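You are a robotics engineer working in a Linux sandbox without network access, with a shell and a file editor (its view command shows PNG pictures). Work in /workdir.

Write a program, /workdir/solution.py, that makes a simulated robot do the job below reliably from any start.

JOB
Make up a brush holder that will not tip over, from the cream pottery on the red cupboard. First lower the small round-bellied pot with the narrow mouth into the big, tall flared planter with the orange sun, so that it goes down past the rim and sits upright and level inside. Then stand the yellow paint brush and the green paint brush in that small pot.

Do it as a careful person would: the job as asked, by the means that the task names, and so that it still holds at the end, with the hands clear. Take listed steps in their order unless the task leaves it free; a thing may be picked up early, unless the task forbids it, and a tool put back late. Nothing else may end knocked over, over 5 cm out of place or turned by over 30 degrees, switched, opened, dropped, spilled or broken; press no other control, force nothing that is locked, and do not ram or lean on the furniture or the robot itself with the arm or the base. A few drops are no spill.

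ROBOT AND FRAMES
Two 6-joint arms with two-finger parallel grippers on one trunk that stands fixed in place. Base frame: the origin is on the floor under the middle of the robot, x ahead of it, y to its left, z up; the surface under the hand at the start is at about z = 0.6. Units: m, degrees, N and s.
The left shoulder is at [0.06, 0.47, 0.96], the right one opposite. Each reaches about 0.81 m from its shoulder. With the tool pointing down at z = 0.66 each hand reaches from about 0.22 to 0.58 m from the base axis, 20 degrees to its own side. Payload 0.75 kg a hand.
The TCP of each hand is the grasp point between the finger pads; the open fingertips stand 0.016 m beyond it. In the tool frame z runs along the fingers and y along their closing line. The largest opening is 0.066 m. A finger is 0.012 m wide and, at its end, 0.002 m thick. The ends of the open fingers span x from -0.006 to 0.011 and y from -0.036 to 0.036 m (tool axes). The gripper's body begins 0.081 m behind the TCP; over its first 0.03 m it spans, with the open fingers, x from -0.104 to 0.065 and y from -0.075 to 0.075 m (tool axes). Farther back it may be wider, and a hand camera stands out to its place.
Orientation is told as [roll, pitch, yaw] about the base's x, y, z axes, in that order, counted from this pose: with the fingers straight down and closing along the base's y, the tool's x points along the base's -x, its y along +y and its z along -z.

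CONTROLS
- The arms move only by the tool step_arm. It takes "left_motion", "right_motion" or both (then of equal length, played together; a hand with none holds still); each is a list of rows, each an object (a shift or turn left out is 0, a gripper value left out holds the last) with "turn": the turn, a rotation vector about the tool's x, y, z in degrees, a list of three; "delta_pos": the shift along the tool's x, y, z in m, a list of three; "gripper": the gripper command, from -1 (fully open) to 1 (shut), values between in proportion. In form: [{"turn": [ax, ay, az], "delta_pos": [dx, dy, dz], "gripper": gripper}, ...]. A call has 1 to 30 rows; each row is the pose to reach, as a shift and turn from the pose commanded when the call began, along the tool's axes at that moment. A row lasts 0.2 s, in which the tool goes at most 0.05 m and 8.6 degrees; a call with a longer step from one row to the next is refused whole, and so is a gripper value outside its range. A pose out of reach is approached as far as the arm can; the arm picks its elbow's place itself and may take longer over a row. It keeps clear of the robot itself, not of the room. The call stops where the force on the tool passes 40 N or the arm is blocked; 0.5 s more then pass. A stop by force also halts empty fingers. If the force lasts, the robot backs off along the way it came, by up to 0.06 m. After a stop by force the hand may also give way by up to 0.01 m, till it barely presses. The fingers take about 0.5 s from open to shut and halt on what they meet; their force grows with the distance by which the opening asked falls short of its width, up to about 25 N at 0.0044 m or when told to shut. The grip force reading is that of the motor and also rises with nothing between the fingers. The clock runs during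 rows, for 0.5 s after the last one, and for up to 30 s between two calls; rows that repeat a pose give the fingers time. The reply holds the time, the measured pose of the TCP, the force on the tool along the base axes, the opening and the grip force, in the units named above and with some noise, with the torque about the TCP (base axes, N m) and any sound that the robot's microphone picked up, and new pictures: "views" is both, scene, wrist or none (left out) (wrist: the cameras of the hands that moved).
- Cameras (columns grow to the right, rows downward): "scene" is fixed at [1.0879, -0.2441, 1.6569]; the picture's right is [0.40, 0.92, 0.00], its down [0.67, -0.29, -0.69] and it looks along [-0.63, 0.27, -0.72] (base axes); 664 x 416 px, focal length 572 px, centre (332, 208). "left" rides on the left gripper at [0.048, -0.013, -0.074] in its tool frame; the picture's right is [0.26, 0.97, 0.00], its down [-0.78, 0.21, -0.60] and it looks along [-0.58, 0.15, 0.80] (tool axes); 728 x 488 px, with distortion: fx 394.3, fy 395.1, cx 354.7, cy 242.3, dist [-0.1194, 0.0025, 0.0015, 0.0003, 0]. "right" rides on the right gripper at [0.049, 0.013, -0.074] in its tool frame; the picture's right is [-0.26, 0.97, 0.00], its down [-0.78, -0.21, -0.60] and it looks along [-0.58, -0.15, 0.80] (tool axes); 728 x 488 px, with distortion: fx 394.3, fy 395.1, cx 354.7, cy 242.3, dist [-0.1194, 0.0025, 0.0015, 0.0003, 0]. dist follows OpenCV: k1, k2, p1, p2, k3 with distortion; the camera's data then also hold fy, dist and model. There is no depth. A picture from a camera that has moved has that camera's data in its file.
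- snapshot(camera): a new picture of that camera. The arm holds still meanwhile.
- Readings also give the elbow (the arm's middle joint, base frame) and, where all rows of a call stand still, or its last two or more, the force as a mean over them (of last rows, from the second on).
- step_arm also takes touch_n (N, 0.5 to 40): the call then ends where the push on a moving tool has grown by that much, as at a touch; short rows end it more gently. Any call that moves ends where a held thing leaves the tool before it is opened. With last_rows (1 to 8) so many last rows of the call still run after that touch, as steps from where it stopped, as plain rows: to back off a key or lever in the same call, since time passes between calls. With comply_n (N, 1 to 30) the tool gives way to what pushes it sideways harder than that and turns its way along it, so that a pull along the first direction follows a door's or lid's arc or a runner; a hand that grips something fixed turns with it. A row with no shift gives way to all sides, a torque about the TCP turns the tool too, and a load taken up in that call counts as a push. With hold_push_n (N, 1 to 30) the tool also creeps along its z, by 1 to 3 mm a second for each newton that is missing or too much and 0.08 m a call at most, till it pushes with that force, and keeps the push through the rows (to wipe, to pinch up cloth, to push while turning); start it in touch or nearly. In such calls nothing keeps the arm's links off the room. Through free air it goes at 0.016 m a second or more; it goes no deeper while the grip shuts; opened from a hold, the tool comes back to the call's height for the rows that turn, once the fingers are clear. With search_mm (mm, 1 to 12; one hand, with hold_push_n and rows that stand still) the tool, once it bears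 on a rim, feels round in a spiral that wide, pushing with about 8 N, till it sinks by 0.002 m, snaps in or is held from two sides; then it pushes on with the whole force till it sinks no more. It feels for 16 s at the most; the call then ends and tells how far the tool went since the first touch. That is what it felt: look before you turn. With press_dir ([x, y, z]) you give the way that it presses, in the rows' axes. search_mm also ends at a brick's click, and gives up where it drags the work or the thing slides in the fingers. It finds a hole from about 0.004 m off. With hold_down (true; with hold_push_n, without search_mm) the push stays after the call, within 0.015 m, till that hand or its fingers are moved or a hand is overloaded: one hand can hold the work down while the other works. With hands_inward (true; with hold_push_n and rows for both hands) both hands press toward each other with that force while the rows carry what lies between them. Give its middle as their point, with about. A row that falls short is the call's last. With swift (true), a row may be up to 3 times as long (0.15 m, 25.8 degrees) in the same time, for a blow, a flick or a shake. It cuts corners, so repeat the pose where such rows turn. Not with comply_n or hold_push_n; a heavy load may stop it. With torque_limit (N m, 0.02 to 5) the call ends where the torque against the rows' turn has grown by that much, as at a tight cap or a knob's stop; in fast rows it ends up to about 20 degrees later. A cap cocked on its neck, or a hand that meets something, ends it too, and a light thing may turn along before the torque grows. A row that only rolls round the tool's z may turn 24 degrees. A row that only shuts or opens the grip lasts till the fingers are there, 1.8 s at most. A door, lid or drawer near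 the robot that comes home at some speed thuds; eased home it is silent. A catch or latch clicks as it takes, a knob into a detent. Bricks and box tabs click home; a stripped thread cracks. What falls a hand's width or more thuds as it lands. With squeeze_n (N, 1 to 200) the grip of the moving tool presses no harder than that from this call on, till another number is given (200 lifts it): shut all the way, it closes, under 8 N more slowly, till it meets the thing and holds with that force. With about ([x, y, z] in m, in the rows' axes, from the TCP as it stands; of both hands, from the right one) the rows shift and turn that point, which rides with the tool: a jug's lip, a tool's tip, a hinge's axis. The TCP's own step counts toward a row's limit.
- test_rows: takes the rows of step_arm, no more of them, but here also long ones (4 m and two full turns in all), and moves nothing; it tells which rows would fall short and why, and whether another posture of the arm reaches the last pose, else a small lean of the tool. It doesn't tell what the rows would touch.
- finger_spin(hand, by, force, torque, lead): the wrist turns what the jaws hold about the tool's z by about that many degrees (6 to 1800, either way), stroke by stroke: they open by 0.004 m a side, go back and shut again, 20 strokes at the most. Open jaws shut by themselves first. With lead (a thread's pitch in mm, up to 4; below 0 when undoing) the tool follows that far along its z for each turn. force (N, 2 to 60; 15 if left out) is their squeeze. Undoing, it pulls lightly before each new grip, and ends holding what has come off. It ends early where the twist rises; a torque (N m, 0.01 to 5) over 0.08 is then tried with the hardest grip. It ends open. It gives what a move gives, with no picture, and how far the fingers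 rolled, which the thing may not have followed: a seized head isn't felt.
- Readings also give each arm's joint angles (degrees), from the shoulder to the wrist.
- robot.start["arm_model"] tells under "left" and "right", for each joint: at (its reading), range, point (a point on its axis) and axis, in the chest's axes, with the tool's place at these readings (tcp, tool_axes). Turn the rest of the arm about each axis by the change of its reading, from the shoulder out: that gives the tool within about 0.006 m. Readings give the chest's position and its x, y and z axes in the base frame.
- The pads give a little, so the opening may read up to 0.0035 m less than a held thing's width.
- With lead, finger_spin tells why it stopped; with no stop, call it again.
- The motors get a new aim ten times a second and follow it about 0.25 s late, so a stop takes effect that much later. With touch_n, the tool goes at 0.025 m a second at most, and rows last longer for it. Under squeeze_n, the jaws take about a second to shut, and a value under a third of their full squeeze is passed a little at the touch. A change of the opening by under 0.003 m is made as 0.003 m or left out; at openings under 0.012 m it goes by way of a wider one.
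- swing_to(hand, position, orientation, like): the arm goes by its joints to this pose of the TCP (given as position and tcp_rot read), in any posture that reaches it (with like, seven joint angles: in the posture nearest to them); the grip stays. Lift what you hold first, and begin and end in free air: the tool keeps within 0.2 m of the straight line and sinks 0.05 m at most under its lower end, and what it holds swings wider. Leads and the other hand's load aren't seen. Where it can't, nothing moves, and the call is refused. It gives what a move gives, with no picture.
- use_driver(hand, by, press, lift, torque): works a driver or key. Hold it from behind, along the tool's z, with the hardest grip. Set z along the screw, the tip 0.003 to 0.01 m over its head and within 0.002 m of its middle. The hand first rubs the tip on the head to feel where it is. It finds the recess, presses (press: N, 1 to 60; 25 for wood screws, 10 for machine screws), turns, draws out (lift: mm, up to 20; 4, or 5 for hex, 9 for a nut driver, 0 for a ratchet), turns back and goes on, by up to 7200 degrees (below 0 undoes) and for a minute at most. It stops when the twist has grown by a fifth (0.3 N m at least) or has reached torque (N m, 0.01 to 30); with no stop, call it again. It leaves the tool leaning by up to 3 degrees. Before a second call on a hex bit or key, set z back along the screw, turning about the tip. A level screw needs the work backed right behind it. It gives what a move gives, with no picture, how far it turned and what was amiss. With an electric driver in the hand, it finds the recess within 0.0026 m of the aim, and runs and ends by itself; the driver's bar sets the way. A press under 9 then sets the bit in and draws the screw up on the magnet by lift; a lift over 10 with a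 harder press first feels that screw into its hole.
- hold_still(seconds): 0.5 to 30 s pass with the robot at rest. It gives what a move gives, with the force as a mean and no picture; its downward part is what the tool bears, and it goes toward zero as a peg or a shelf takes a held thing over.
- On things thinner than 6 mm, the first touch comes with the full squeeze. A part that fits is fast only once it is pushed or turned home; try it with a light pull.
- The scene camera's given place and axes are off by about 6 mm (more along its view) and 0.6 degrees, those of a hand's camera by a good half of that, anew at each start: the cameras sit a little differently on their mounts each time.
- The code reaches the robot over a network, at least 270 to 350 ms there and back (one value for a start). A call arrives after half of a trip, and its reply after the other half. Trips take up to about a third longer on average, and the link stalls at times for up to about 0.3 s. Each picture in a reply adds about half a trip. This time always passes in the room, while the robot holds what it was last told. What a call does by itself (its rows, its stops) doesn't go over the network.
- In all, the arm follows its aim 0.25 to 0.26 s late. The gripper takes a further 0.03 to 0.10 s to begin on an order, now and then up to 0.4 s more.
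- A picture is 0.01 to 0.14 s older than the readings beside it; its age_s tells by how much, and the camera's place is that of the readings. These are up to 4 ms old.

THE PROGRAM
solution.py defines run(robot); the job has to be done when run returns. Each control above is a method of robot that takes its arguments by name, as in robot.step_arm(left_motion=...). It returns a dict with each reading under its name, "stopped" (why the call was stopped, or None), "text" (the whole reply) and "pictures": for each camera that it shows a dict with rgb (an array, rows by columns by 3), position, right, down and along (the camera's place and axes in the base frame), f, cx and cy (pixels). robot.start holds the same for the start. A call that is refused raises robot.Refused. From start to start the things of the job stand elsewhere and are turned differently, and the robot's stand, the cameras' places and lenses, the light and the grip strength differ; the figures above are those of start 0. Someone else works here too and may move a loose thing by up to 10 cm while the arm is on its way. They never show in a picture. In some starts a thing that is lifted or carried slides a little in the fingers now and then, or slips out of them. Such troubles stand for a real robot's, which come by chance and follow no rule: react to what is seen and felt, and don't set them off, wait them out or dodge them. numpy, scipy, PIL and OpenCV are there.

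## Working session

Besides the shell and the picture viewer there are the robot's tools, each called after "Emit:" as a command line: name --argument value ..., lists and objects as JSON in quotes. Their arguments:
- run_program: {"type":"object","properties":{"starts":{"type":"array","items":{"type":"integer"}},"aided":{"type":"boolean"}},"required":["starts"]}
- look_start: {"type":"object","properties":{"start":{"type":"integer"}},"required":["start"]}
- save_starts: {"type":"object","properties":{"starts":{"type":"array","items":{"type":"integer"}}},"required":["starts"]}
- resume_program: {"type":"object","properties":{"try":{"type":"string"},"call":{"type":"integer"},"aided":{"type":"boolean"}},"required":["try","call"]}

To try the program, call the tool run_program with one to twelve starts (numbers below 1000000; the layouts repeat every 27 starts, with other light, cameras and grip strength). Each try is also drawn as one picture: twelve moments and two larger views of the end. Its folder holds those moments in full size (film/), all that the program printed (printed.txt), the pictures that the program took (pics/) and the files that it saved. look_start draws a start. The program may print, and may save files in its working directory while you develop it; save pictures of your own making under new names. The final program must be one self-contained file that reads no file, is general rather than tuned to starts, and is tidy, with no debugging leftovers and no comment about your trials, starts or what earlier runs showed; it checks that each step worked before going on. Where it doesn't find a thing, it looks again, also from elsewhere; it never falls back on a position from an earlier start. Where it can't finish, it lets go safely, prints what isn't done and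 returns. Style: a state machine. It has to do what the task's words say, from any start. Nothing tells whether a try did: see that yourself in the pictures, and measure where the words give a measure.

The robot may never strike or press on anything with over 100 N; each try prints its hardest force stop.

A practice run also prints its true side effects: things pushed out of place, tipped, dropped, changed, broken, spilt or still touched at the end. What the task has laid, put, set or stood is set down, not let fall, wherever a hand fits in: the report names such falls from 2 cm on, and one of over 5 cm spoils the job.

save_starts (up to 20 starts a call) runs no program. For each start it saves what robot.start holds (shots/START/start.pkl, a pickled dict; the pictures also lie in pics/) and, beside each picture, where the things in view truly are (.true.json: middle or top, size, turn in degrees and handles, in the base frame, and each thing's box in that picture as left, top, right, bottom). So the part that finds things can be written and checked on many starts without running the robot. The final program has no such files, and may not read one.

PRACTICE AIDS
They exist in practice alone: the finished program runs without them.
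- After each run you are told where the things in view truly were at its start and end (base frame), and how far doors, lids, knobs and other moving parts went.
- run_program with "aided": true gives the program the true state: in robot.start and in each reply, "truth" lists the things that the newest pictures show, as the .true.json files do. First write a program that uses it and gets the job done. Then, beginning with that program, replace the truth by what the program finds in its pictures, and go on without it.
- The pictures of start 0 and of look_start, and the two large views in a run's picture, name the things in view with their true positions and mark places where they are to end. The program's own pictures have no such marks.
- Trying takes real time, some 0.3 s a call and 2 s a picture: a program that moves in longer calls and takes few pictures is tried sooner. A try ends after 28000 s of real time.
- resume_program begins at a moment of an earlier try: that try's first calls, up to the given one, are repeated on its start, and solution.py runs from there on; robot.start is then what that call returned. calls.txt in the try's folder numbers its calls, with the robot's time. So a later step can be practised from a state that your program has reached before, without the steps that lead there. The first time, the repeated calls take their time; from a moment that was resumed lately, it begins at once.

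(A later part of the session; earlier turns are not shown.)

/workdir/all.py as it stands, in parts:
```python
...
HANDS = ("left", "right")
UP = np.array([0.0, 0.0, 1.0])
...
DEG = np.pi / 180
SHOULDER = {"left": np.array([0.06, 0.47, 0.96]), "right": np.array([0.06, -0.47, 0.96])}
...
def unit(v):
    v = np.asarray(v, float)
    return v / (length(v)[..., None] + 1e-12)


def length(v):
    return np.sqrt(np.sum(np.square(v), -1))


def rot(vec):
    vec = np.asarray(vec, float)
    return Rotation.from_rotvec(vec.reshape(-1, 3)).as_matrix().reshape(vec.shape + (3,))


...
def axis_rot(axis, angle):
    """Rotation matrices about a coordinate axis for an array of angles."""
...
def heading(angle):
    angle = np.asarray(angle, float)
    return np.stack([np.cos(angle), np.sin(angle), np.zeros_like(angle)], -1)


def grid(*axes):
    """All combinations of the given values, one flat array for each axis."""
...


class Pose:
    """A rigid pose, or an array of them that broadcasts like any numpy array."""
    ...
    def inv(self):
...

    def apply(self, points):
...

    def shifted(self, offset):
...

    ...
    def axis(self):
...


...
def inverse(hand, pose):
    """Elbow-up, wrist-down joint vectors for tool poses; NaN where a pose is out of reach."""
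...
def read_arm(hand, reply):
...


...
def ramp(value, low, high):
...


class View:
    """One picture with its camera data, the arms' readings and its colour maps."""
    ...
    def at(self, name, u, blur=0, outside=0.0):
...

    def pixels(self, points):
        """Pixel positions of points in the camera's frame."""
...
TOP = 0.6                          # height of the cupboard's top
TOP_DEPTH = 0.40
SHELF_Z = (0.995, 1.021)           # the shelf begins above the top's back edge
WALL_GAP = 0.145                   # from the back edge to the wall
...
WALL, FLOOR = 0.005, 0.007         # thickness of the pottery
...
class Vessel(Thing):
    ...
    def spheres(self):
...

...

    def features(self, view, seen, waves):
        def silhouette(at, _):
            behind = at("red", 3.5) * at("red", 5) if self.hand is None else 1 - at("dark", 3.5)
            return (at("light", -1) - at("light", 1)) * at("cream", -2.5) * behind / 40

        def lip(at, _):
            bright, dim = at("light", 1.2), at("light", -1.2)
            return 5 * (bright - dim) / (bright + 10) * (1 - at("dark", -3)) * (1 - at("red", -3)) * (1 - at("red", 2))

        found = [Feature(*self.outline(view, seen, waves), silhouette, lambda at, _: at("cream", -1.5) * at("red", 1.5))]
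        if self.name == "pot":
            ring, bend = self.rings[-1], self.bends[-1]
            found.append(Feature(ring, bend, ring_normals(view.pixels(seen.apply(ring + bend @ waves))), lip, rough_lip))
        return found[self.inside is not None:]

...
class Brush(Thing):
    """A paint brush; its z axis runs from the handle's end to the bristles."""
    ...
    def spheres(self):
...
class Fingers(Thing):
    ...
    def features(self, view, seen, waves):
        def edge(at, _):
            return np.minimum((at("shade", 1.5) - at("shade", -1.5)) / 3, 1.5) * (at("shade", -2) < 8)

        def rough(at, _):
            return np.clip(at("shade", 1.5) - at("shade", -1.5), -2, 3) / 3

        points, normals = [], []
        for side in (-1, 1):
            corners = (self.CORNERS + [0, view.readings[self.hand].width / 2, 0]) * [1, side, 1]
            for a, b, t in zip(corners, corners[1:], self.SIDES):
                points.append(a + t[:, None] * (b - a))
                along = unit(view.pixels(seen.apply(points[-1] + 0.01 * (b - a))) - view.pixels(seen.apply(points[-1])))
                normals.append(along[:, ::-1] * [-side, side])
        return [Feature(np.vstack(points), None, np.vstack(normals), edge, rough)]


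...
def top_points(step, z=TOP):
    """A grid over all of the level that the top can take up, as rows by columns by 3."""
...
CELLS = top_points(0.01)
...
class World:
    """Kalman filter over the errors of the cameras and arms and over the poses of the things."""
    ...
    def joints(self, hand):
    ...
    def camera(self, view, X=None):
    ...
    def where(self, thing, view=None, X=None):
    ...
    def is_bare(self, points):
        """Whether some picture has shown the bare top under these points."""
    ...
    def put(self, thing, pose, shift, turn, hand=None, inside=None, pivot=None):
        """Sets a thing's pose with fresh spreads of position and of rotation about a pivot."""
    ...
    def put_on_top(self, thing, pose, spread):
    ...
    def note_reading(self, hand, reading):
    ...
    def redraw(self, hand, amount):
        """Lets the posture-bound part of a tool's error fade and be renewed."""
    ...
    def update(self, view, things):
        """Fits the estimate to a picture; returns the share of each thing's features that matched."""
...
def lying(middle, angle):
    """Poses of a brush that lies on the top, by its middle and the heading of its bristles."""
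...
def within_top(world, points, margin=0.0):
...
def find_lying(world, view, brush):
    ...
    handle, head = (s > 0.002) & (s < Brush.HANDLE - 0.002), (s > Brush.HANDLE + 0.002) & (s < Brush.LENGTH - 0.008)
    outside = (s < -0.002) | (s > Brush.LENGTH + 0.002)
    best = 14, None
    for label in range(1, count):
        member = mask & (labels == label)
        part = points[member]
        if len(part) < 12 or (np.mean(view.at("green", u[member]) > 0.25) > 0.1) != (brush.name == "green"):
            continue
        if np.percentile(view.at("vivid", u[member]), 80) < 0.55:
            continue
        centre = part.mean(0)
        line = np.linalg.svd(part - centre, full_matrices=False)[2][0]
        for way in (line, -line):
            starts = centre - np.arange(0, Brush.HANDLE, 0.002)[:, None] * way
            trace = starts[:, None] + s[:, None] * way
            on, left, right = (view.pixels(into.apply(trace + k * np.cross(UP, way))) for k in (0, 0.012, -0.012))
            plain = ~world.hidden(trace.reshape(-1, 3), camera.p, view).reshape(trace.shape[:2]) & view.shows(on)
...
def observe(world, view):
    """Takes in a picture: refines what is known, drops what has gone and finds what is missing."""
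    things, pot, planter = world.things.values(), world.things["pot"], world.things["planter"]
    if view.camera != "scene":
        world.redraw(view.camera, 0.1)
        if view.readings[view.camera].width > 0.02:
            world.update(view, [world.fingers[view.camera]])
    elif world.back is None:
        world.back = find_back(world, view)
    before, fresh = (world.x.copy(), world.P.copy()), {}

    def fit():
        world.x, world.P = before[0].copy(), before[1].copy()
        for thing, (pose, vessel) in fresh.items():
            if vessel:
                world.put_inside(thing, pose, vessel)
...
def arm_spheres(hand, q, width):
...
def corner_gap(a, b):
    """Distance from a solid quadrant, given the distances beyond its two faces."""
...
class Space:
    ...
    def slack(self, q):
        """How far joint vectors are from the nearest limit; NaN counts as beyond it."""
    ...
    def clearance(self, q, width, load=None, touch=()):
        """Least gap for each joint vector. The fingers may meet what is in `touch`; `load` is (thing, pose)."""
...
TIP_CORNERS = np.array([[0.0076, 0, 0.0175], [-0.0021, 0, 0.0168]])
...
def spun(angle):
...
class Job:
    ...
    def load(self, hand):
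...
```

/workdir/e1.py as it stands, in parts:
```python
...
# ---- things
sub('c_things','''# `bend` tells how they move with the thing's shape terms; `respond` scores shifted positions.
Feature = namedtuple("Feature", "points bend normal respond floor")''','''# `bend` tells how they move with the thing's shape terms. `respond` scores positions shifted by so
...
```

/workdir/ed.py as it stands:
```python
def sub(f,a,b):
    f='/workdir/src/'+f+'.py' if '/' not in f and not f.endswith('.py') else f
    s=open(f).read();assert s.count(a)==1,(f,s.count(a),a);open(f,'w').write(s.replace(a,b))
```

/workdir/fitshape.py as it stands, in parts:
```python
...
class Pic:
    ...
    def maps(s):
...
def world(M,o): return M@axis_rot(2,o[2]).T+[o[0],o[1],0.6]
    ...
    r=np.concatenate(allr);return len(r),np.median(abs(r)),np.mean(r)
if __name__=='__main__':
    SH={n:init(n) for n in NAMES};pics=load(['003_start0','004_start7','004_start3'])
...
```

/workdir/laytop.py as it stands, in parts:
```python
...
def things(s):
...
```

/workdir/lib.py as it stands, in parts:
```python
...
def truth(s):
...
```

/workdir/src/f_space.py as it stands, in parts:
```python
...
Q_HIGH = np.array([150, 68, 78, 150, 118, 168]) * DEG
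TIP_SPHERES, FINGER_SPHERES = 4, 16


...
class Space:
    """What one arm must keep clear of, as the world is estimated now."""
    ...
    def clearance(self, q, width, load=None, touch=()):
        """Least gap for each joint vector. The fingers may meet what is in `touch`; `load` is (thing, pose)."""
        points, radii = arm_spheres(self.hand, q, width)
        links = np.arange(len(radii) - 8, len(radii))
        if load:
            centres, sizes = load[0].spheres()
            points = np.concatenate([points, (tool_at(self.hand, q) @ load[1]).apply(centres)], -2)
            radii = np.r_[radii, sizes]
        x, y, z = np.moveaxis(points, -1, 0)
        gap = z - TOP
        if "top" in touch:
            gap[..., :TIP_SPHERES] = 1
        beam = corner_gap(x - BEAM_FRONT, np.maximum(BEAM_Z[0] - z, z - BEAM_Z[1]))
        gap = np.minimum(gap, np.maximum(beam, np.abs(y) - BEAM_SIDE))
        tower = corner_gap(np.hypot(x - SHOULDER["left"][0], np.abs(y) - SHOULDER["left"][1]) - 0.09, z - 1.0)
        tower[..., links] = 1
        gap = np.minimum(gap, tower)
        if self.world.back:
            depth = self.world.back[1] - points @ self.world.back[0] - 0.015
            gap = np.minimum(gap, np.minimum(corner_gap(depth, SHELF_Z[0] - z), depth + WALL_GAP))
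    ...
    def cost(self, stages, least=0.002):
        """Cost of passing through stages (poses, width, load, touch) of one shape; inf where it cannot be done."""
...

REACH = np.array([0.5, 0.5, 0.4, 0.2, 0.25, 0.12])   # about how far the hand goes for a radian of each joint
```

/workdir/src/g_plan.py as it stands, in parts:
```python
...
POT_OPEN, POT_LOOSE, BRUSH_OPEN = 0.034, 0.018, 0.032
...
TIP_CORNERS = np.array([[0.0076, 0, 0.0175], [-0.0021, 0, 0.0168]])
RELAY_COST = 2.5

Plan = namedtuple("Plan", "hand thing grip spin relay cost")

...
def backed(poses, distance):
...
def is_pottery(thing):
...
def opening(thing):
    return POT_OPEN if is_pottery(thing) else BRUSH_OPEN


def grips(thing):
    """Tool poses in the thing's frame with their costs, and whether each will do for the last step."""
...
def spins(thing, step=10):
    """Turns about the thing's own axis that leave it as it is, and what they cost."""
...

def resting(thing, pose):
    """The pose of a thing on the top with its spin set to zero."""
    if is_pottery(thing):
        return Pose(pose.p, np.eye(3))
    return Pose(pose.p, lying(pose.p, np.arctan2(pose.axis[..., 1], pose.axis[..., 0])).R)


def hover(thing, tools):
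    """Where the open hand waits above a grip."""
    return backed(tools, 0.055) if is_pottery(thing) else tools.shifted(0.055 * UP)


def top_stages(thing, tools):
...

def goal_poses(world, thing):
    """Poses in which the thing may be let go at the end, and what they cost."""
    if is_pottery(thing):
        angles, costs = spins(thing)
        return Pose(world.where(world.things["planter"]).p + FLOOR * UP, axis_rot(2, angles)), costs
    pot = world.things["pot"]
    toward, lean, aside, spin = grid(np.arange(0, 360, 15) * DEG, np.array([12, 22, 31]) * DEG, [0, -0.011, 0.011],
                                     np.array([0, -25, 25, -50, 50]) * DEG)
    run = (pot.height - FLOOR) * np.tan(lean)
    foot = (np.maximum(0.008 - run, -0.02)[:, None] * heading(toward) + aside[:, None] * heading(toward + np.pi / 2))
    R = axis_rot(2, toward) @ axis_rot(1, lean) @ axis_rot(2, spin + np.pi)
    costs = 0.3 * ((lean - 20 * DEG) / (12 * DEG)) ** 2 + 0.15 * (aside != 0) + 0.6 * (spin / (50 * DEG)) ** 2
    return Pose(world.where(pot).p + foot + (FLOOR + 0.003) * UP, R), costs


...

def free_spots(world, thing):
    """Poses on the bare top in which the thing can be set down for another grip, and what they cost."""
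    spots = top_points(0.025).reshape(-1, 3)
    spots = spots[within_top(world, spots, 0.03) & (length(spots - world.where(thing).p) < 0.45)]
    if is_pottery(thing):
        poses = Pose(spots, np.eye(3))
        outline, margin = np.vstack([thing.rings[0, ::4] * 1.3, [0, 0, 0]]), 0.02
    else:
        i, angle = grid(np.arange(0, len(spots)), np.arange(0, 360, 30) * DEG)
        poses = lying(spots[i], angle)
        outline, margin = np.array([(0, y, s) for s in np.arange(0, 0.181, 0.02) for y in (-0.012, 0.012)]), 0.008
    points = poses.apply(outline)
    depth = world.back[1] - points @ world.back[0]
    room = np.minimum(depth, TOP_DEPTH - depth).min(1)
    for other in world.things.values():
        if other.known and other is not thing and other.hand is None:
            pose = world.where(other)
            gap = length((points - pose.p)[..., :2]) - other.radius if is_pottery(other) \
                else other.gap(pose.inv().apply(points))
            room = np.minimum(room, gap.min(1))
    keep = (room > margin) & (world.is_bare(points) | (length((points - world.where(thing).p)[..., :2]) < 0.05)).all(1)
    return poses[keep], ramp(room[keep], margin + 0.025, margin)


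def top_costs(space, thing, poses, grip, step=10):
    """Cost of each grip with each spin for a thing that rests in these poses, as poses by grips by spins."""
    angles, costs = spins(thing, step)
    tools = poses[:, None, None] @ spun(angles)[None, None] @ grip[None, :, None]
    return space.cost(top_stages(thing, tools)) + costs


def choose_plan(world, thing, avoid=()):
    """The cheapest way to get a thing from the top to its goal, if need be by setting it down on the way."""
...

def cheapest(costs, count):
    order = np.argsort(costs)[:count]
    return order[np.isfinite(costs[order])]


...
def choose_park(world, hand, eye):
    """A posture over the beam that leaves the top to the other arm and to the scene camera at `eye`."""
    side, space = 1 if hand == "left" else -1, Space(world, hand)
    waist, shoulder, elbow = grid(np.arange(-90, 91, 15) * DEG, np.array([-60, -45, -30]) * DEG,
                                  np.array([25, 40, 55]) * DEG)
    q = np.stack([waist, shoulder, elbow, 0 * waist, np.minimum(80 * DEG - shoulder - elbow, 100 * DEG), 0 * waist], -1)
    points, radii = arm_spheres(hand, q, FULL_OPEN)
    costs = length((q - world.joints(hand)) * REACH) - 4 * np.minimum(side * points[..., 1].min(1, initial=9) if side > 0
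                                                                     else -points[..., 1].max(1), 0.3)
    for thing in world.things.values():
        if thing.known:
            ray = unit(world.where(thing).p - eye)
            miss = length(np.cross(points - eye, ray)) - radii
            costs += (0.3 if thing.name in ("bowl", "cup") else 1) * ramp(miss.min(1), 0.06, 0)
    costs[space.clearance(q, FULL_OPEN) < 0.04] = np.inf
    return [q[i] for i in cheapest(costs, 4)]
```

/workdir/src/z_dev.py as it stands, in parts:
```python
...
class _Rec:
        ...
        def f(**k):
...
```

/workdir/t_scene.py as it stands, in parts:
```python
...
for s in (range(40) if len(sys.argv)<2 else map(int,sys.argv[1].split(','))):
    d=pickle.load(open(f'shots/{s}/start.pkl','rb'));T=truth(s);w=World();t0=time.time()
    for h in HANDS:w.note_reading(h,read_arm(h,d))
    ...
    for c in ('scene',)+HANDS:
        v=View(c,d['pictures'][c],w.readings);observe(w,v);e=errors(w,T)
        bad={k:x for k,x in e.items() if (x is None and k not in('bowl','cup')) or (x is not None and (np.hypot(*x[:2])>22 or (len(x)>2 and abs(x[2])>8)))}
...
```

View /workdir/t.png

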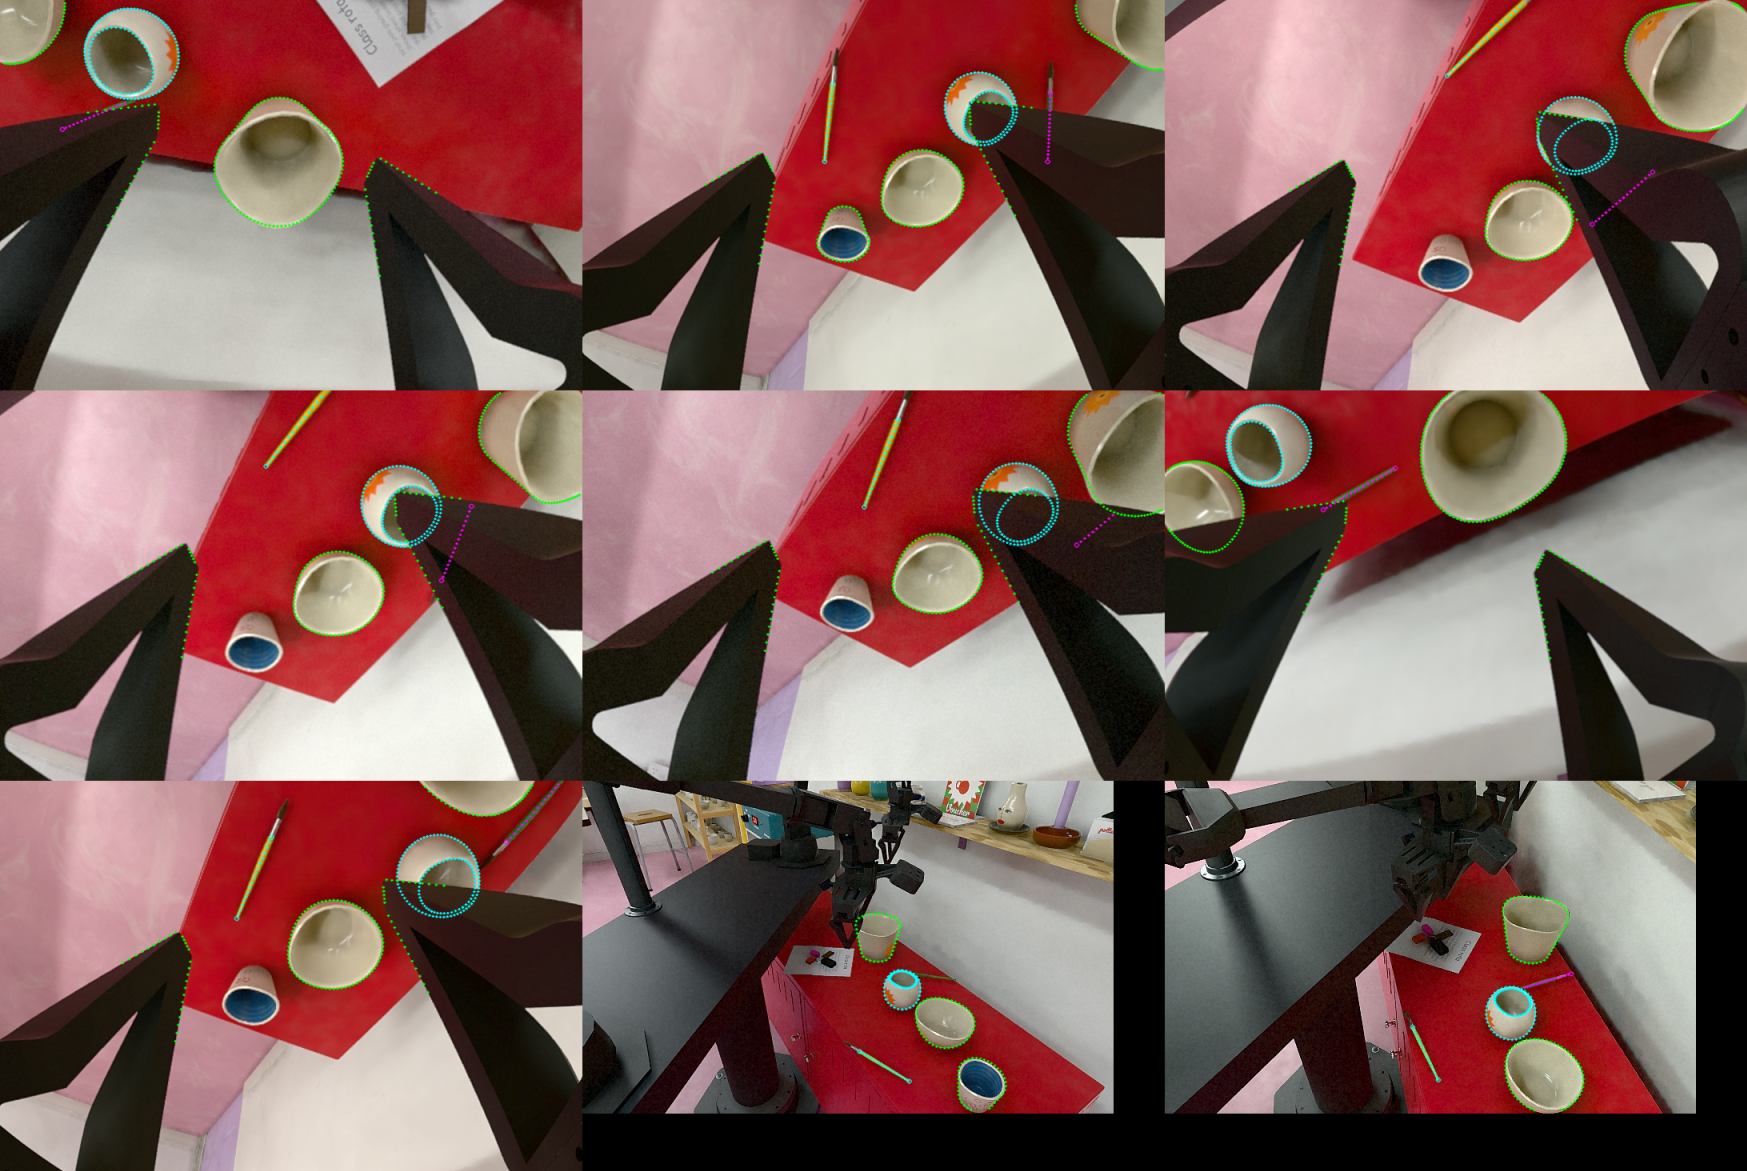

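```bash
cd /workdir && cat > e2.py <<'E'
from ed import sub
sub('c_things','''    def features(self, view, seen, waves):
        def edge(at, _):''','''    def corners(self, view, side):
        return (self.CORNERS + [0, view.readings[self.hand].width / 2, 0]) * [1, side, 1]

    def blot_out(self, view, seen):
        """Marks the fingers in their own camera's picture, where they may mirror the red top."""
        for side in (-1, 1):
            u = view.pixels(seen.apply(self.corners(view, side)))
            u[[0, 3]] += 8 * (u[[0, 3]] - u[[1, 2]])
            for name in ("red", "ground"):
                cv2.fillPoly(view.maps[name], [np.round(u).astype("i4")], 0)

    def features(self, view, seen, waves):
        def edge(at, _):''')
sub('c_things','''            corners = (self.CORNERS + [0, view.readings[self.hand].width / 2, 0]) * [1, side, 1]
            for a, b''','''            corners = self.corners(view, side)
            for a, b''')
sub('e_find','''        world.redraw(view.camera, 0.1)
        if view.readings[view.camera].width > 0.02:
            world.update(view, [world.fingers[view.camera]])
''','''        fingers = world.fingers[view.camera]
        world.redraw(view.camera, 0.1)
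        if view.readings[view.camera].width > 0.02:
            world.update(view, [fingers])
        fingers.blot_out(view, world.camera(view).inv() @ world.where(fingers, view))
''')
sub('e_find','''        if np.percentile(view.at("vivid", u[member]), 80) < 0.55:''','''        scale = view.f[0] / ahead[member][:, 2].mean()
        if np.percentile(view.at("vivid", u[member]), 80) < min(0.25 + 0.0003 * scale, 0.55):''')
# ---- space
sub('f_space','''TIP_SPHERES, FINGER_SPHERES = 4, 16
''','''REACH = np.array([0.5, 0.5, 0.4, 0.2, 0.25, 0.12])   # about how far the hand goes for a radian of each joint
TIP_SPHERES, FINGER_SPHERES = 4, 16
CLUTTER = 0.015                    # height of flat things, such as keys, that may lie on the top
''')
sub('f_space','''

REACH = np.array([0.5, 0.5, 0.4, 0.2, 0.25, 0.12])   # about how far the hand goes for a radian of each joint
''','')  if False else None
a=open('src/f_space.py').read();i=a.rindex('\n\nREACH =');open('src/f_space.py','w').write(a[:i])
sub('f_space','''        gap = z - TOP
''','''        gap = z - TOP
        gap[..., FINGER_SPHERES:links[-1]] -= CLUTTER
''')
# ---- plan
a=open('src/g_plan.py').read()
i=a.index('def resting(');j=a.index('def hover(')
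a=a[:i]+'''def resting(thing, pose):
    """The pose of a thing at rest, with a brush's spin set to zero."""
    return pose if is_pottery(thing) else Pose(pose.p, lying(pose.p, np.arctan2(pose.axis[1], pose.axis[0])).R)


'''+a[j:]
a=a.replace('''    return POT_OPEN if is_pottery(thing) else BRUSH_OPEN''','''    return BRUSH_OPEN if not is_pottery(thing) else POT_LOOSE if thing.inside else POT_OPEN''')
i=a.index('def goal_poses(');j=a.index('def free_spots(')
a=a[:i]+'''def goal_vessel(world, thing):
    return world.things["planter" if is_pottery(thing) else "pot"]


def goal_poses(world, thing):
    """Poses in which the thing may be let go at the end, and what they cost."""
    vessel = goal_vessel(world, thing)
    floor = world.where(vessel).p + FLOOR * UP
    if is_pottery(thing):
        angles, costs = spins(thing)
        return Pose(floor, axis_rot(2, angles)), costs
    toward, lean, aside, spin = grid(np.arange(0, 360, 15) * DEG, np.array([12, 22, 30]) * DEG, [0, -0.012, 0.012],
                                     np.arange(-120, 121, 30) * DEG)
    ahead = np.sqrt((vessel.mouth - 0.011) ** 2 - aside ** 2) - (vessel.height - FLOOR) * np.tan(lean)
    foot = ahead[:, None] * heading(toward) + aside[:, None] * heading(toward + np.pi / 2) + 0.004 * UP
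    poses = Pose(floor + foot, axis_rot(2, toward) @ axis_rot(1, lean) @ axis_rot(2, spin + np.pi))
    costs = 0.3 * ((lean - 19 * DEG) / (12 * DEG)) ** 2 + 0.15 * (aside != 0)
    if any(isinstance(t, Brush) and t.inside for t in world.things.values()):
        return poses, costs
    keep = aside == 0              # the first brush had better lean away from where the hands come from
    return poses[keep], (costs + 1.5 * ramp(np.abs(spin), 90 * DEG, 20 * DEG))[keep]


def goal_rise(world, thing, poses):
    """The shift from goal poses to where the thing waits over the vessel's middle, clear of the planter."""
    return (world.where(goal_vessel(world, thing)).p - poses.p) * [1, 1, 0] + 0.125 * UP


def goal_costs(space, thing, poses, grip):
    """Cost of each goal pose with each grip, as grips by poses."""
    tools, rise = poses[None] @ grip[:, None], goal_rise(space.world, thing, poses)
    if is_pottery(thing):
        return space.cost([(tools, POT_LOOSE, None, ()), (tools.shifted(rise), 0.006, None, ()),
                           (backed(tools, 0.03), POT_LOOSE, None, ())], least=-0.001)
    costs = space.cost([(tools, BRUSH_OPEN, None, ()), (tools.shifted(rise), 0.008, None, ()),
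                        (tools.shifted(0.2 * rise), 0.008, None, ()), (tools.shifted(0.45 * rise), 0.008, None, ()),
                        (backed(tools, 0.06), BRUSH_OPEN, None, ())])
    shaft = np.concatenate([poses.shifted(k * rise).apply(thing.spheres()[0]) for k in np.arange(0, 0.9, 0.06)], 1)
    for other, into in space.things:
        if not is_pottery(other):
            costs += 2 * ramp(other.gap(shaft @ into.R.T + into.p).min(1) - Brush.RADIUS, 0.008, -0.004)
    return costs


'''+a[j:]
a=a.replace('''    keep = (room > margin) & (world.is_bare(points) | (length((points - world.where(thing).p)[..., :2]) < 0.05)).all(1)
''','''    covered_by_it = (length((points - world.where(thing).p)[..., :2]) < 0.05) & thing.on_top
    keep = (room > margin) & (world.is_bare(points) | covered_by_it).all(1)
''')
a=a.replace('''    return space.cost(top_stages(thing, tools)) + costs''','''    return space.cost(top_stages(thing, tools), -0.001 if thing.inside else 0.002) + costs''')
a=a.replace('''def cheapest(costs, count):''','''def choose_pull(world):
    """A plan that slides the planter a little toward a shoulder, for when the pot cannot be brought to it."""
    planter, pot = world.things["planter"], world.things["pot"]
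    grip, grip_costs, _ = grips(planter)
    here, angles, plans = world.where(planter), spins(planter)[0], []
    for hand in HANDS:
        inward = SHOULDER[hand] - here.p
        turns = np.array([0, -20, 20, -40, 40]) * DEG
        ways = np.arctan2(inward[1], inward[0]) + turns
        spots = here.shifted(PULL * heading(ways))
        costs = top_costs(Space(world, hand, other_arm=False), planter, here[None], grip) + grip_costs[:, None] \\
            + top_costs(Space(world, hand, planter, other_arm=False), planter, spots, grip) \\
            + (3 * (1 - np.cos(angles - ways[:, None])))[:, None] \\
            + (3 * turns ** 2 + 20 * length(inward) + 4 * ramp(room_on_top(world, planter, spots), 0.015, 0))[:, None, None]
        i, g, s = np.unravel_index(costs.argmin(), costs.shape)
        plans.append(Plan(hand, planter, grip[g], angles[s], spots[i], costs[i, g, s]))
    best = min(plans, key=lambda plan: plan.cost)
    return best if np.isfinite(best.cost) else None


def cheapest(costs, count):''').replace('planter, pot = world.things["planter"], world.things["pot"]\n    grip, grip_costs, _','planter = world.things["planter"]\n    grip, grip_costs, _')
i=a.index('def free_spots(');j=a.index('def top_costs(')
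a=a[:i]+'''def footprint(thing, poses):
    if is_pottery(thing):
        return poses.apply(np.vstack([thing.rings[5, ::4], [0, 0, 0]]))
    return poses.apply(np.array([(0, y, s) for s in np.arange(0, 0.181, 0.02) for y in (-0.012, 0.012)]))


def room_on_top(world, thing, poses):
    """How far the thing, standing in each of these poses, is from the top's edges and the other things."""
    points = footprint(thing, poses)
    depth = world.back[1] - points @ world.back[0]
    room = np.minimum(depth, TOP_DEPTH - depth).min(1)
    for other in world.things.values():
        if other.known and other.on_top and other is not thing:
            pose = world.where(other)
            gap = length((points - pose.p)[..., :2]) - other.radius if is_pottery(other) \\
                else other.gap(pose.inv().apply(points * [1, 1, 0] + TOP * UP))
            room = np.minimum(room, gap.min(1))
    return room


def free_spots(world, thing):
    """Poses on the bare top in which the thing can be set down for another grip, and what they cost."""
    spots, here = top_points(0.025).reshape(-1, 3), world.where(thing).p
    spots = spots[within_top(world, spots, 0.03) & (length((spots - here)[:, :2]) < 0.45)]
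    if is_pottery(thing):
        poses, margin = Pose(spots, world.where(thing).R if thing.on_top else np.eye(3)), 0.012
    else:
        i, angle = grid(np.arange(len(spots)), np.arange(0, 360, 30) * DEG)
        poses, margin = lying(spots[i], angle), 0.008
    points, room = footprint(thing, poses), room_on_top(world, thing, poses)
    covered_by_it = (length((points - here)[..., :2]) < 0.06) & thing.on_top
    keep = (room > margin) & (world.is_bare(points) | covered_by_it).all(1)
    return poses[keep], ramp(room[keep], margin + 0.025, margin)


'''+a[j:]
a=a.replace('world.where(thing).R if thing.on_top else np.eye(3)), 0.012','np.eye(3)), 0.012')
a=a.replace('''RELAY_COST = 2.5
''','''RELAY_COST = 2.5
PULL = 0.036                       # how far the planter may be slid
''')
i=a.index('    costs = length((q - world.joints(hand)) * REACH) - 4 *');j=a.index('    for thing in world.things.values():\n        if thing.known:\n            ray')
a=a[:i]+'''    costs = length((q - world.joints(hand)) * REACH) - 4 * np.minimum((side * points[..., 1]).min(1), 0.3)
'''+a[j:]
open('src/g_plan.py','w').write(a)
E
python3 e2.py && cat > t_plan.py <<'E'
from lib import *
def truth_world(s):
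    T=truth(s);w=World();d=pickle.load(open(f'shots/{s}/start.pkl','rb'))
    for h in HANDS:w.note_reading(h,read_arm(h,d))
    observe(w,View('scene',d['pictures']['scene'],w.readings))
    for h in HANDS:observe(w,View(h,d['pictures'][h],w.readings))
    if 'back' in T:w.back=T['back']
    for n,t in w.things.items():
        if n in T:w.put_on_top(t,Pose(T[n],np.eye(3)) if is_pottery(t) else lying(*T[n]),.002)
    w.bare|=length((CELLS-T.get('keys',CELLS[0,0]))[...,:2])>.14
    for h in HANDS:w.x[w.at[h,'joints']]=0
    return w
def desc(w,p):
    if p is None:return 'NONE'
    t=p.thing;g=p.grip
    if is_pottery(t):d='g%d'%round(np.degrees(np.arcsin(g.R[1,2])))
    else:d='s%d p%d r%d'%(1e3*g.apply(np.array([[.003,0,.013]]))[0,2],round(np.degrees(np.arcsin(-g.R[2,2]))),round(np.degrees(p.spin)))+('f' if g.R[2,0]<0 else '')
    return f"{p.hand[0]} {d} {p.cost:.1f}"+('' if p.relay is None else ' ->')
if __name__=='__main__':
  for s in (range(27) if len(sys.argv)<2 else map(int,sys.argv[1].split(','))):
    w=truth_world(s);out=[];t0=time.time()
    for n in('pot','yellow','green'):
        t=w.things[n];o=[]
        for k in range(4):
            p=choose_plan(w,t)
            if p is None and n=='pot' and k==0:p=choose_pull(w);o.append('PULL')
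            o.append(desc(w,p))
            if p is None or p.relay is None:break
            w.put_on_top(p.thing,p.relay,.002)
        goals,c=goal_poses(w,t)
        if p is not None:
            c=goal_costs(Space(w,p.hand,without=t,other_arm=False),t,goals,p.grip[None])[0]+c;G=goals[c.argmin()];T=G@p.grip
            o[-1]+=' (%.1f'%c.min()+(')' if n=='pot' else ' l%.0f a%.0f)'%(np.degrees(np.arccos(G.axis[2])),(np.degrees(np.arctan2(G.axis[1],G.axis[0])-np.arctan2(T.axis[1],T.axis[0])))%360-180))
        G=goals[c.argmin()]
        if n!='pot':G=Pose(G.p,rot(5*DEG*unit(np.cross(UP,G.axis)))@G.R)
        w.put(t,G,[0,0,0],[0,0,0],None,goal_vessel(w,t));out.append(n[0].upper()+': '+' '.join(o))
    print(s,' | '.join(out),'%.0fs'%(time.time()-t0),flush=True)
E
export OMP_NUM_THREADS=1 OPENBLAS_NUM_THREADS=1; (python3 t_scene.py > o1.txt 2>&1 &) ; python3 t_plan.py; cat o1.txt
```

```text
0 P: l g0 2.9 (2.9) | Y: r s140 p25 r0 1.0 (0.1 l22 a-80) | G: l s79 p-15 r0f 5.5 -> r s140 p25 r0 2.4 (1.4 l12 a84) 1s
1 P: l g0 2.9 (2.9) | Y: l s139 p-5 r-10 3.1 (2.2 l12 a120) | G: l s139 p-5 r10 3.3 (1.7 l22 a-120) 0s
2 P: l g0 2.9 (2.9) | Y: r s122 p5 r0 3.7 -> l s140 p15 r0 0.3 (0.0 l22 a113) | G: l s140 p5 r10 3.0 (1.7 l22 a116) 1s
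3 P: r g-7 3.0 (2.9) | Y: r s140 p5 r-20 3.6 (0.2 l12 a-119) | G: r s140 p5 r0 0.4 (0.3 l12 a-89) 1s
4 P: l g0 2.9 (2.9) | Y: r s140 p25 r0 1.9 (1.1 l12 a-84) | G: l s79 p-5 r10f 7.0 -> r s140 p25 r0 2.0 (0.9 l12 a-56) 1s
5 P: r g-21 4.2 (3.5) | Y: r s140 p5 r-10 2.0 (0.3 l12 a-119) | G: r s140 p15 r0 0.5 (0.2 l22 a113) 1s
6 P: l g-14 3.3 (2.8) | Y: r s122 p5 r10 4.2 -> l s140 p15 r0 0.3 (0.0 l22 a113) | G: l s54 p-15 r0f 4.6 -> l s140 p15 r0 0.8 (0.7 l22 a-113) 1s
7 P: l g21 3.8 (2.9) | Y: r s104 p-15 r-10f 3.6 -> l s140 p15 r0 0.2 (0.0 l22 a-113) | G: r s122 p5 r0 4.8 -> l s140 p15 r0 1.1 (0.7 l22 a113) 1s
8 P: PULL l g0 14.6 -> r g0 5.7 -> l g14 3.2 (2.9) | Y: r s140 p25 r10 1.8 (0.7 l12 a-84) | G: r s122 p5 r28 9.7 -> l s140 p15 r0 0.5 (0.1 l12 a-117) 1s
9 P: r g0 2.9 (2.9) | Y: r s140 p5 r10 1.4 (0.2 l12 a-119) | G: r s140 p5 r0 0.6 (0.3 l12 a119) 0s
10 P: l g-14 3.3 (2.8) | Y: r s122 p5 r0 3.7 -> l s140 p15 r0 0.3 (0.0 l22 a113) | G: l s140 p5 r0 2.2 (1.0 l22 a-116) 1s
11 P: l g0 2.9 (2.9) | Y: r s140 p15 r-10 1.1 (0.1 l22 a-113) | G: l s140 p5 r0 2.9 (2.1 l12 a-119) 0s
12 P: l g14 3.4 (2.9) | Y: r s122 p25 r10 3.1 (1.4 l12 a-84) | G: NONE 0s
13 P: l g0 2.9 (2.9) | Y: l s104 p-15 r0f 3.2 -> l s140 p15 r0 0.1 (0.0 l22 a113) | G: l s140 p5 r0 1.6 (1.4 l22 a-116) 1s
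14 P: l g0 2.9 (2.9) | Y: r s141 p35 r0 2.6 (1.6 l12 a-54) | G: NONE 0s
15 P: l g21 3.8 (2.9) | Y: r s54 p-15 r10 5.0 -> r s140 p25 r0 0.6 (0.3 l22 a-80) | G: r s140 p15 r20 5.1 (2.0 l12 a117) 2s
16 P: l g0 2.9 (2.9) | Y: l s140 p5 r10 2.1 (1.4 l22 a-116) | G: l s140 p15 r0 1.2 (0.7 l22 a113) 0s
17 P: l g0 2.9 (2.9) | Y: l s140 p5 r20 2.5 (0.2 l12 a119) | G: l s79 p-15 r0f 3.4 -> l s140 p15 r0 0.3 (0.2 l22 a-113) 1s
18 P: l g0 2.9 (2.9) | Y: r s122 p5 r10 4.3 -> l s140 p15 r0 0.3 (0.0 l22 a113) | G: l s121 p-15 r0f 4.0 -> l s140 p15 r0 0.9 (0.7 l30 a109) 1s
19 P: l g0 2.9 (2.9) | Y: l s140 p25 r0 1.1 (0.0 l22 a-108) | G: l s139 p-5 r0f 5.0 -> l s140 p15 r0 1.1 (0.9 l22 a113) 1s
20 P: PULL l g0 14.9 -> r g0 6.1 -> l g21 3.6 (2.9) | Y: r s140 p25 r-10 1.8 (0.0 l22 a-108) | G: r s104 p-15 r0 3.9 -> r s140 p25 r0 0.9 (0.5 l30 a103) 2s
21 P: r g0 2.9 (2.9) | Y: r s140 p25 r10 2.4 (0.0 l22 a-108) | G: r s140 p15 r0 0.8 (0.7 l22 a113) 0s
22 P: l g0 2.9 (2.9) | Y: r s105 p5 r10 4.4 -> l s140 p15 r0 0.3 (0.0 l22 a113) | G: l s140 p15 r0 1.0 (0.7 l30 a109) 1s
23 P: r g21 3.7 (3.0) | Y: r s140 p15 r10 0.7 (0.0 l22 a-113) | G: r s140 p25 r0 0.9 (0.5 l30 a103) 1s
24 P: l g0 2.9 (2.9) | Y: l s139 p-5 r10 2.7 (1.9 l12 a120) | G: l s140 p5 r20 3.4 (0.3 l12 a-119) 0s
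25 P: r g21 3.6 (2.9) | Y: r s140 p5 r-20 2.9 (0.3 l12 a119) | G: r s140 p5 r-20 3.2 (0.4 l12 a-119) 1s
26 P: l g0 2.9 (2.9) | Y: l s140 p15 r0 1.5 (0.0 l22 a113) | G: l s139 p-15 r0f 6.0 -> l s140 p15 r0 1.3 (1.1 l22 a113) 1s
24 [('scene', {'green': [12, 30, 0]}), ('left', {'green': [14, 32, -1]}), ('right', {'green': [14, 32, 0]})]
26 [('scene', {'pot': [1, 22], 'planter': [2, 23], 'yellow': [1, 24, -1]})]
32 [('scene', {'bowl': [-14, -18], 'cup': [-17, -23], 'green': [-14, -17, 0]}), ('left', {'cup': [-16, -17]})]
```

```bash
cd /workdir && cat > t3.py <<'E'
from t_plan import *
import lib
for s in (12,14,8,4,26):
    w=truth_world(s);t=w.things['green'];P=w.where(t);pl=w.where(w.things['planter'])
    w.put(w.things['pot'],pl.shifted(.007*UP),[0,0,0],[0,0,0],None,w.things['planter'])
    ends=P.apply(np.array([[0,0,0],[0,0,.18]]))
    print(s,'ends',ends[:,:2].ravel(),'depth',w.back[1]-ends@w.back[0],'planter',pl.p[:2],'bowl',w.where(w.things['bowl']).p[:2],'dist',{h:length((ends-SHOULDER[h])[:,:2]) for h in HANDS})
    st,pitch,flip,roll=grid([.015,.03,.055,.08,.105,.122,.14,.15],np.arange(-55,56,10)*DEG,[0,np.pi],np.arange(-45,46,5)*DEG)
    R=axis_rot(1,np.pi/2+pitch)@axis_rot(2,flip+np.pi)
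    depth=(TIP_CORNERS@np.swapaxes(R,1,2))[...,0];along=(depth.max(1)-Brush.RADIUS-.003*R[:,0,0])/R[:,0,2]
    held=np.stack([np.full_like(along,.003),0*along,along],-1)
    G=Pose(st[:,None]*UP-(R@held[...,None])[...,0],R);tools=P@spun(roll)@G
    for h in HANDS:
        sp=Space(w,h,other_arm=False);q=inverse(h,tools);sl=sp.slack(q).min(1);cl=sp.clearance(np.nan_to_num(q),.032,None,(t,'top'));c=sp.cost(top_stages(t,tools))
        k=np.argsort(np.where(np.isfinite(c),np.abs(roll)/.3+np.abs(pitch)/.6+c,99))[:3]
        print('  ',h,'reach',(sl>0).sum(),'clear',((sl>0)&(cl>.002)).sum(),'ok',np.isfinite(c).sum(),[(st[i],round(pitch[i]/DEG),int(flip[i]>0),round(roll[i]/DEG),round(c[i],1),round(q[i,1]/DEG)) for i in k if np.isfinite(c[i])])
E
python3 t3.py | sed 's/np.float64//g;s/array//g'
```

```text
12 ends [0.487 0.236 0.605 0.1  ] depth [0.066 0.079] planter [0.4  0.17] bowl [ 0.591 -0.054] dist {'left': ([0.487, 0.659]), 'right': ([0.825, 0.789])}
   left reach 377 clear 1 ok 0 []
   right reach 0 clear 0 ok 0 []
14 ends [0.528 0.208 0.438 0.364] depth [0.057 0.011] planter [0.384 0.213] bowl [ 0.555 -0.019] dist {'left': ([0.536, 0.393]), 'right': ([0.824, 0.916])}
   left reach 1202 clear 5 ok 1 [((0.15), 15, 1, -30, (3.0), 55)]
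   right reach 0 clear 0 ok 0 []
8 ends [ 0.545 -0.127  0.635 -0.283] depth [ 0.083 -0.007] planter [0.556 0.073] bowl [ 0.429 -0.256] dist {'left': ([0.769, 0.947]), 'right': ([0.594, 0.605])}
   left reach 0 clear 0 ok 0 []
   right reach 36 clear 0 ok 0 []
4 ends [0.552 0.21  0.414 0.326] depth [0.039 0.055] planter [0.365 0.205] bowl [ 0.555 -0.019] dist {'left': ([0.556, 0.382]), 'right': ([0.839, 0.871])}
   left reach 1183 clear 78 ok 67 [((0.03), 5, 0, 0, (0.4), 66), ((0.015), 15, 0, 0, (0.1), 64), ((0.03), 5, 0, -5, (0.4), 65)]
   right reach 0 clear 0 ok 0 []
26 ends [0.466 0.303 0.564 0.153] depth [0.034 0.071] planter [0.365 0.205] bowl [ 0.555 -0.019] dist {'left': ([0.439, 0.596]), 'right': ([0.874, 0.801])}
   left reach 802 clear 97 ok 80 [((0.14), -15, 1, 0, (0.7), 67), ((0.14), -15, 0, 0, (0.7), 67), ((0.15), -25, 1, 0, (0.7), 66)]
   right reach 0 clear 0 ok 0 []
```

```bash
cd /workdir && cat > t3.py <<'E'
from t_plan import *
import copy
for s in (12,14,8):
    w=truth_world(s);t=w.things['green'];P=w.where(t);pl=w.where(w.things['planter'])
    w.put(w.things['pot'],pl.shifted(.007*UP),[0,0,0],[0,0,0],None,w.things['planter'])
    st,pitch,flip,roll=grid([.015,.03,.055,.08,.105,.122,.14,.15],np.arange(-55,56,10)*DEG,[0,np.pi],np.arange(-45,46,5)*DEG)
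    R=axis_rot(1,np.pi/2+pitch)@axis_rot(2,flip+np.pi)
    depth=(TIP_CORNERS@np.swapaxes(R,1,2))[...,0];along=(depth.max(1)-Brush.RADIUS-.003*R[:,0,0])/R[:,0,2]
    held=np.stack([np.full_like(along,.003),0*along,along],-1)
    G=Pose(st[:,None]*UP-(R@held[...,None])[...,0],R);tools=P@spun(roll)@G
    h='right' if s==8 else 'left'
    sp=Space(w,h,other_arm=False);q=inverse(h,tools);ok=np.flatnonzero(sp.slack(q).min(1)>-2*DEG)
    cl=sp.clearance(q[ok],.02,None,(t,'top'));print(s,w.back)
    for i in ok[np.argsort(-cl+.0005*np.abs(roll[ok])/DEG)[:5]]:
        pts,r=arm_spheres(h,q[i],.02);g={o.name:(o.gap(into.apply(pts))-r) for o,into in sp.things if o is not t}
        d=w.back[1]-pts@w.back[0]-.015;g['shelf']=corner_gap(d,SHELF_Z[0]-pts[:,2])-r;g['wall']=d+WALL_GAP-r;g['top']=(pts[:,2]-TOP-r)+(np.arange(len(r))<4)-.015*(np.arange(len(r))>=16)
        print('  ',st[i],round(pitch[i]/DEG),int(flip[i]>0),round(roll[i]/DEG),np.round(q[i]/DEG),{k:(int(v.argmin()),round(1e3*v.min())) for k,v in g.items() if v.min()<.012})
E
python3 t3.py | sed 's/np.float64//g;s/array//g'
```

```text
12 (([0.707, 0.707, 0.   ]), (0.5771564209736038))
   0.122 -25 1 0 [-30.  70. -26. -20.  24.  36.] {'planter': (25, 2)}
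   0.122 -25 0 0 [ -30.   69.  -24.  -21.   23. -143.] {'planter': (24, -2)}
   0.015 -5 1 -20 [-21.  69. -24. -25.  54.  43.] {'planter': (25, 6), 'shelf': (37, 8)}
   0.122 -25 1 5 [-32.  69. -24.  -8.  20.  25.] {'planter': (25, -1)}
   0.015 -5 0 -20 [ -21.   68.  -23.  -25.   52. -136.] {'planter': (24, 5), 'shelf': (37, 7)}
14 (([0.707, 0.707, 0.   ]), (0.5778635277547903))
   0.03 5 1 15 [ -21.   70.  -28.  -18.   55. -130.] {'planter': (24, 7), 'shelf': (37, 10)}
   0.015 5 0 10 [-24.  70. -30. -14.  52.  44.] {'planter': (25, 5)}
   0.08 -5 0 15 [-21.  69. -25. -10.  61.  46.] {'planter': (25, 8), 'shelf': (37, 7)}
   0.15 5 0 0 [-17.  54.  11.  -9.  21.  52.] {'planter': (20, 2), 'shelf': (38, -1)}
   0.14 5 1 0 [ -17.   54.   11.   -9.   22. -129.] {'planter': (29, -1), 'shelf': (38, 0)}
8 (([1., 0., 0.]), (0.6279999999999999))
   0.14 -5 1 20 [ 22.  70. -27.  -5.  27.  87.] {}
   0.122 -5 1 20 [ 24.  70. -27.  -7.  27.  91.] {'bowl': (25, 9)}
   0.15 5 0 25 [  18.   69.  -24.   26.   24. -126.] {'top': (4, 12)}
   0.14 5 0 25 [  19.   69.  -24.   26.   23. -124.] {'top': (4, 12)}
   0.14 -5 1 25 [ 22.  68. -22.  -5.  18.  88.] {'bowl': (25, 12), 'top': (5, 12)}
```

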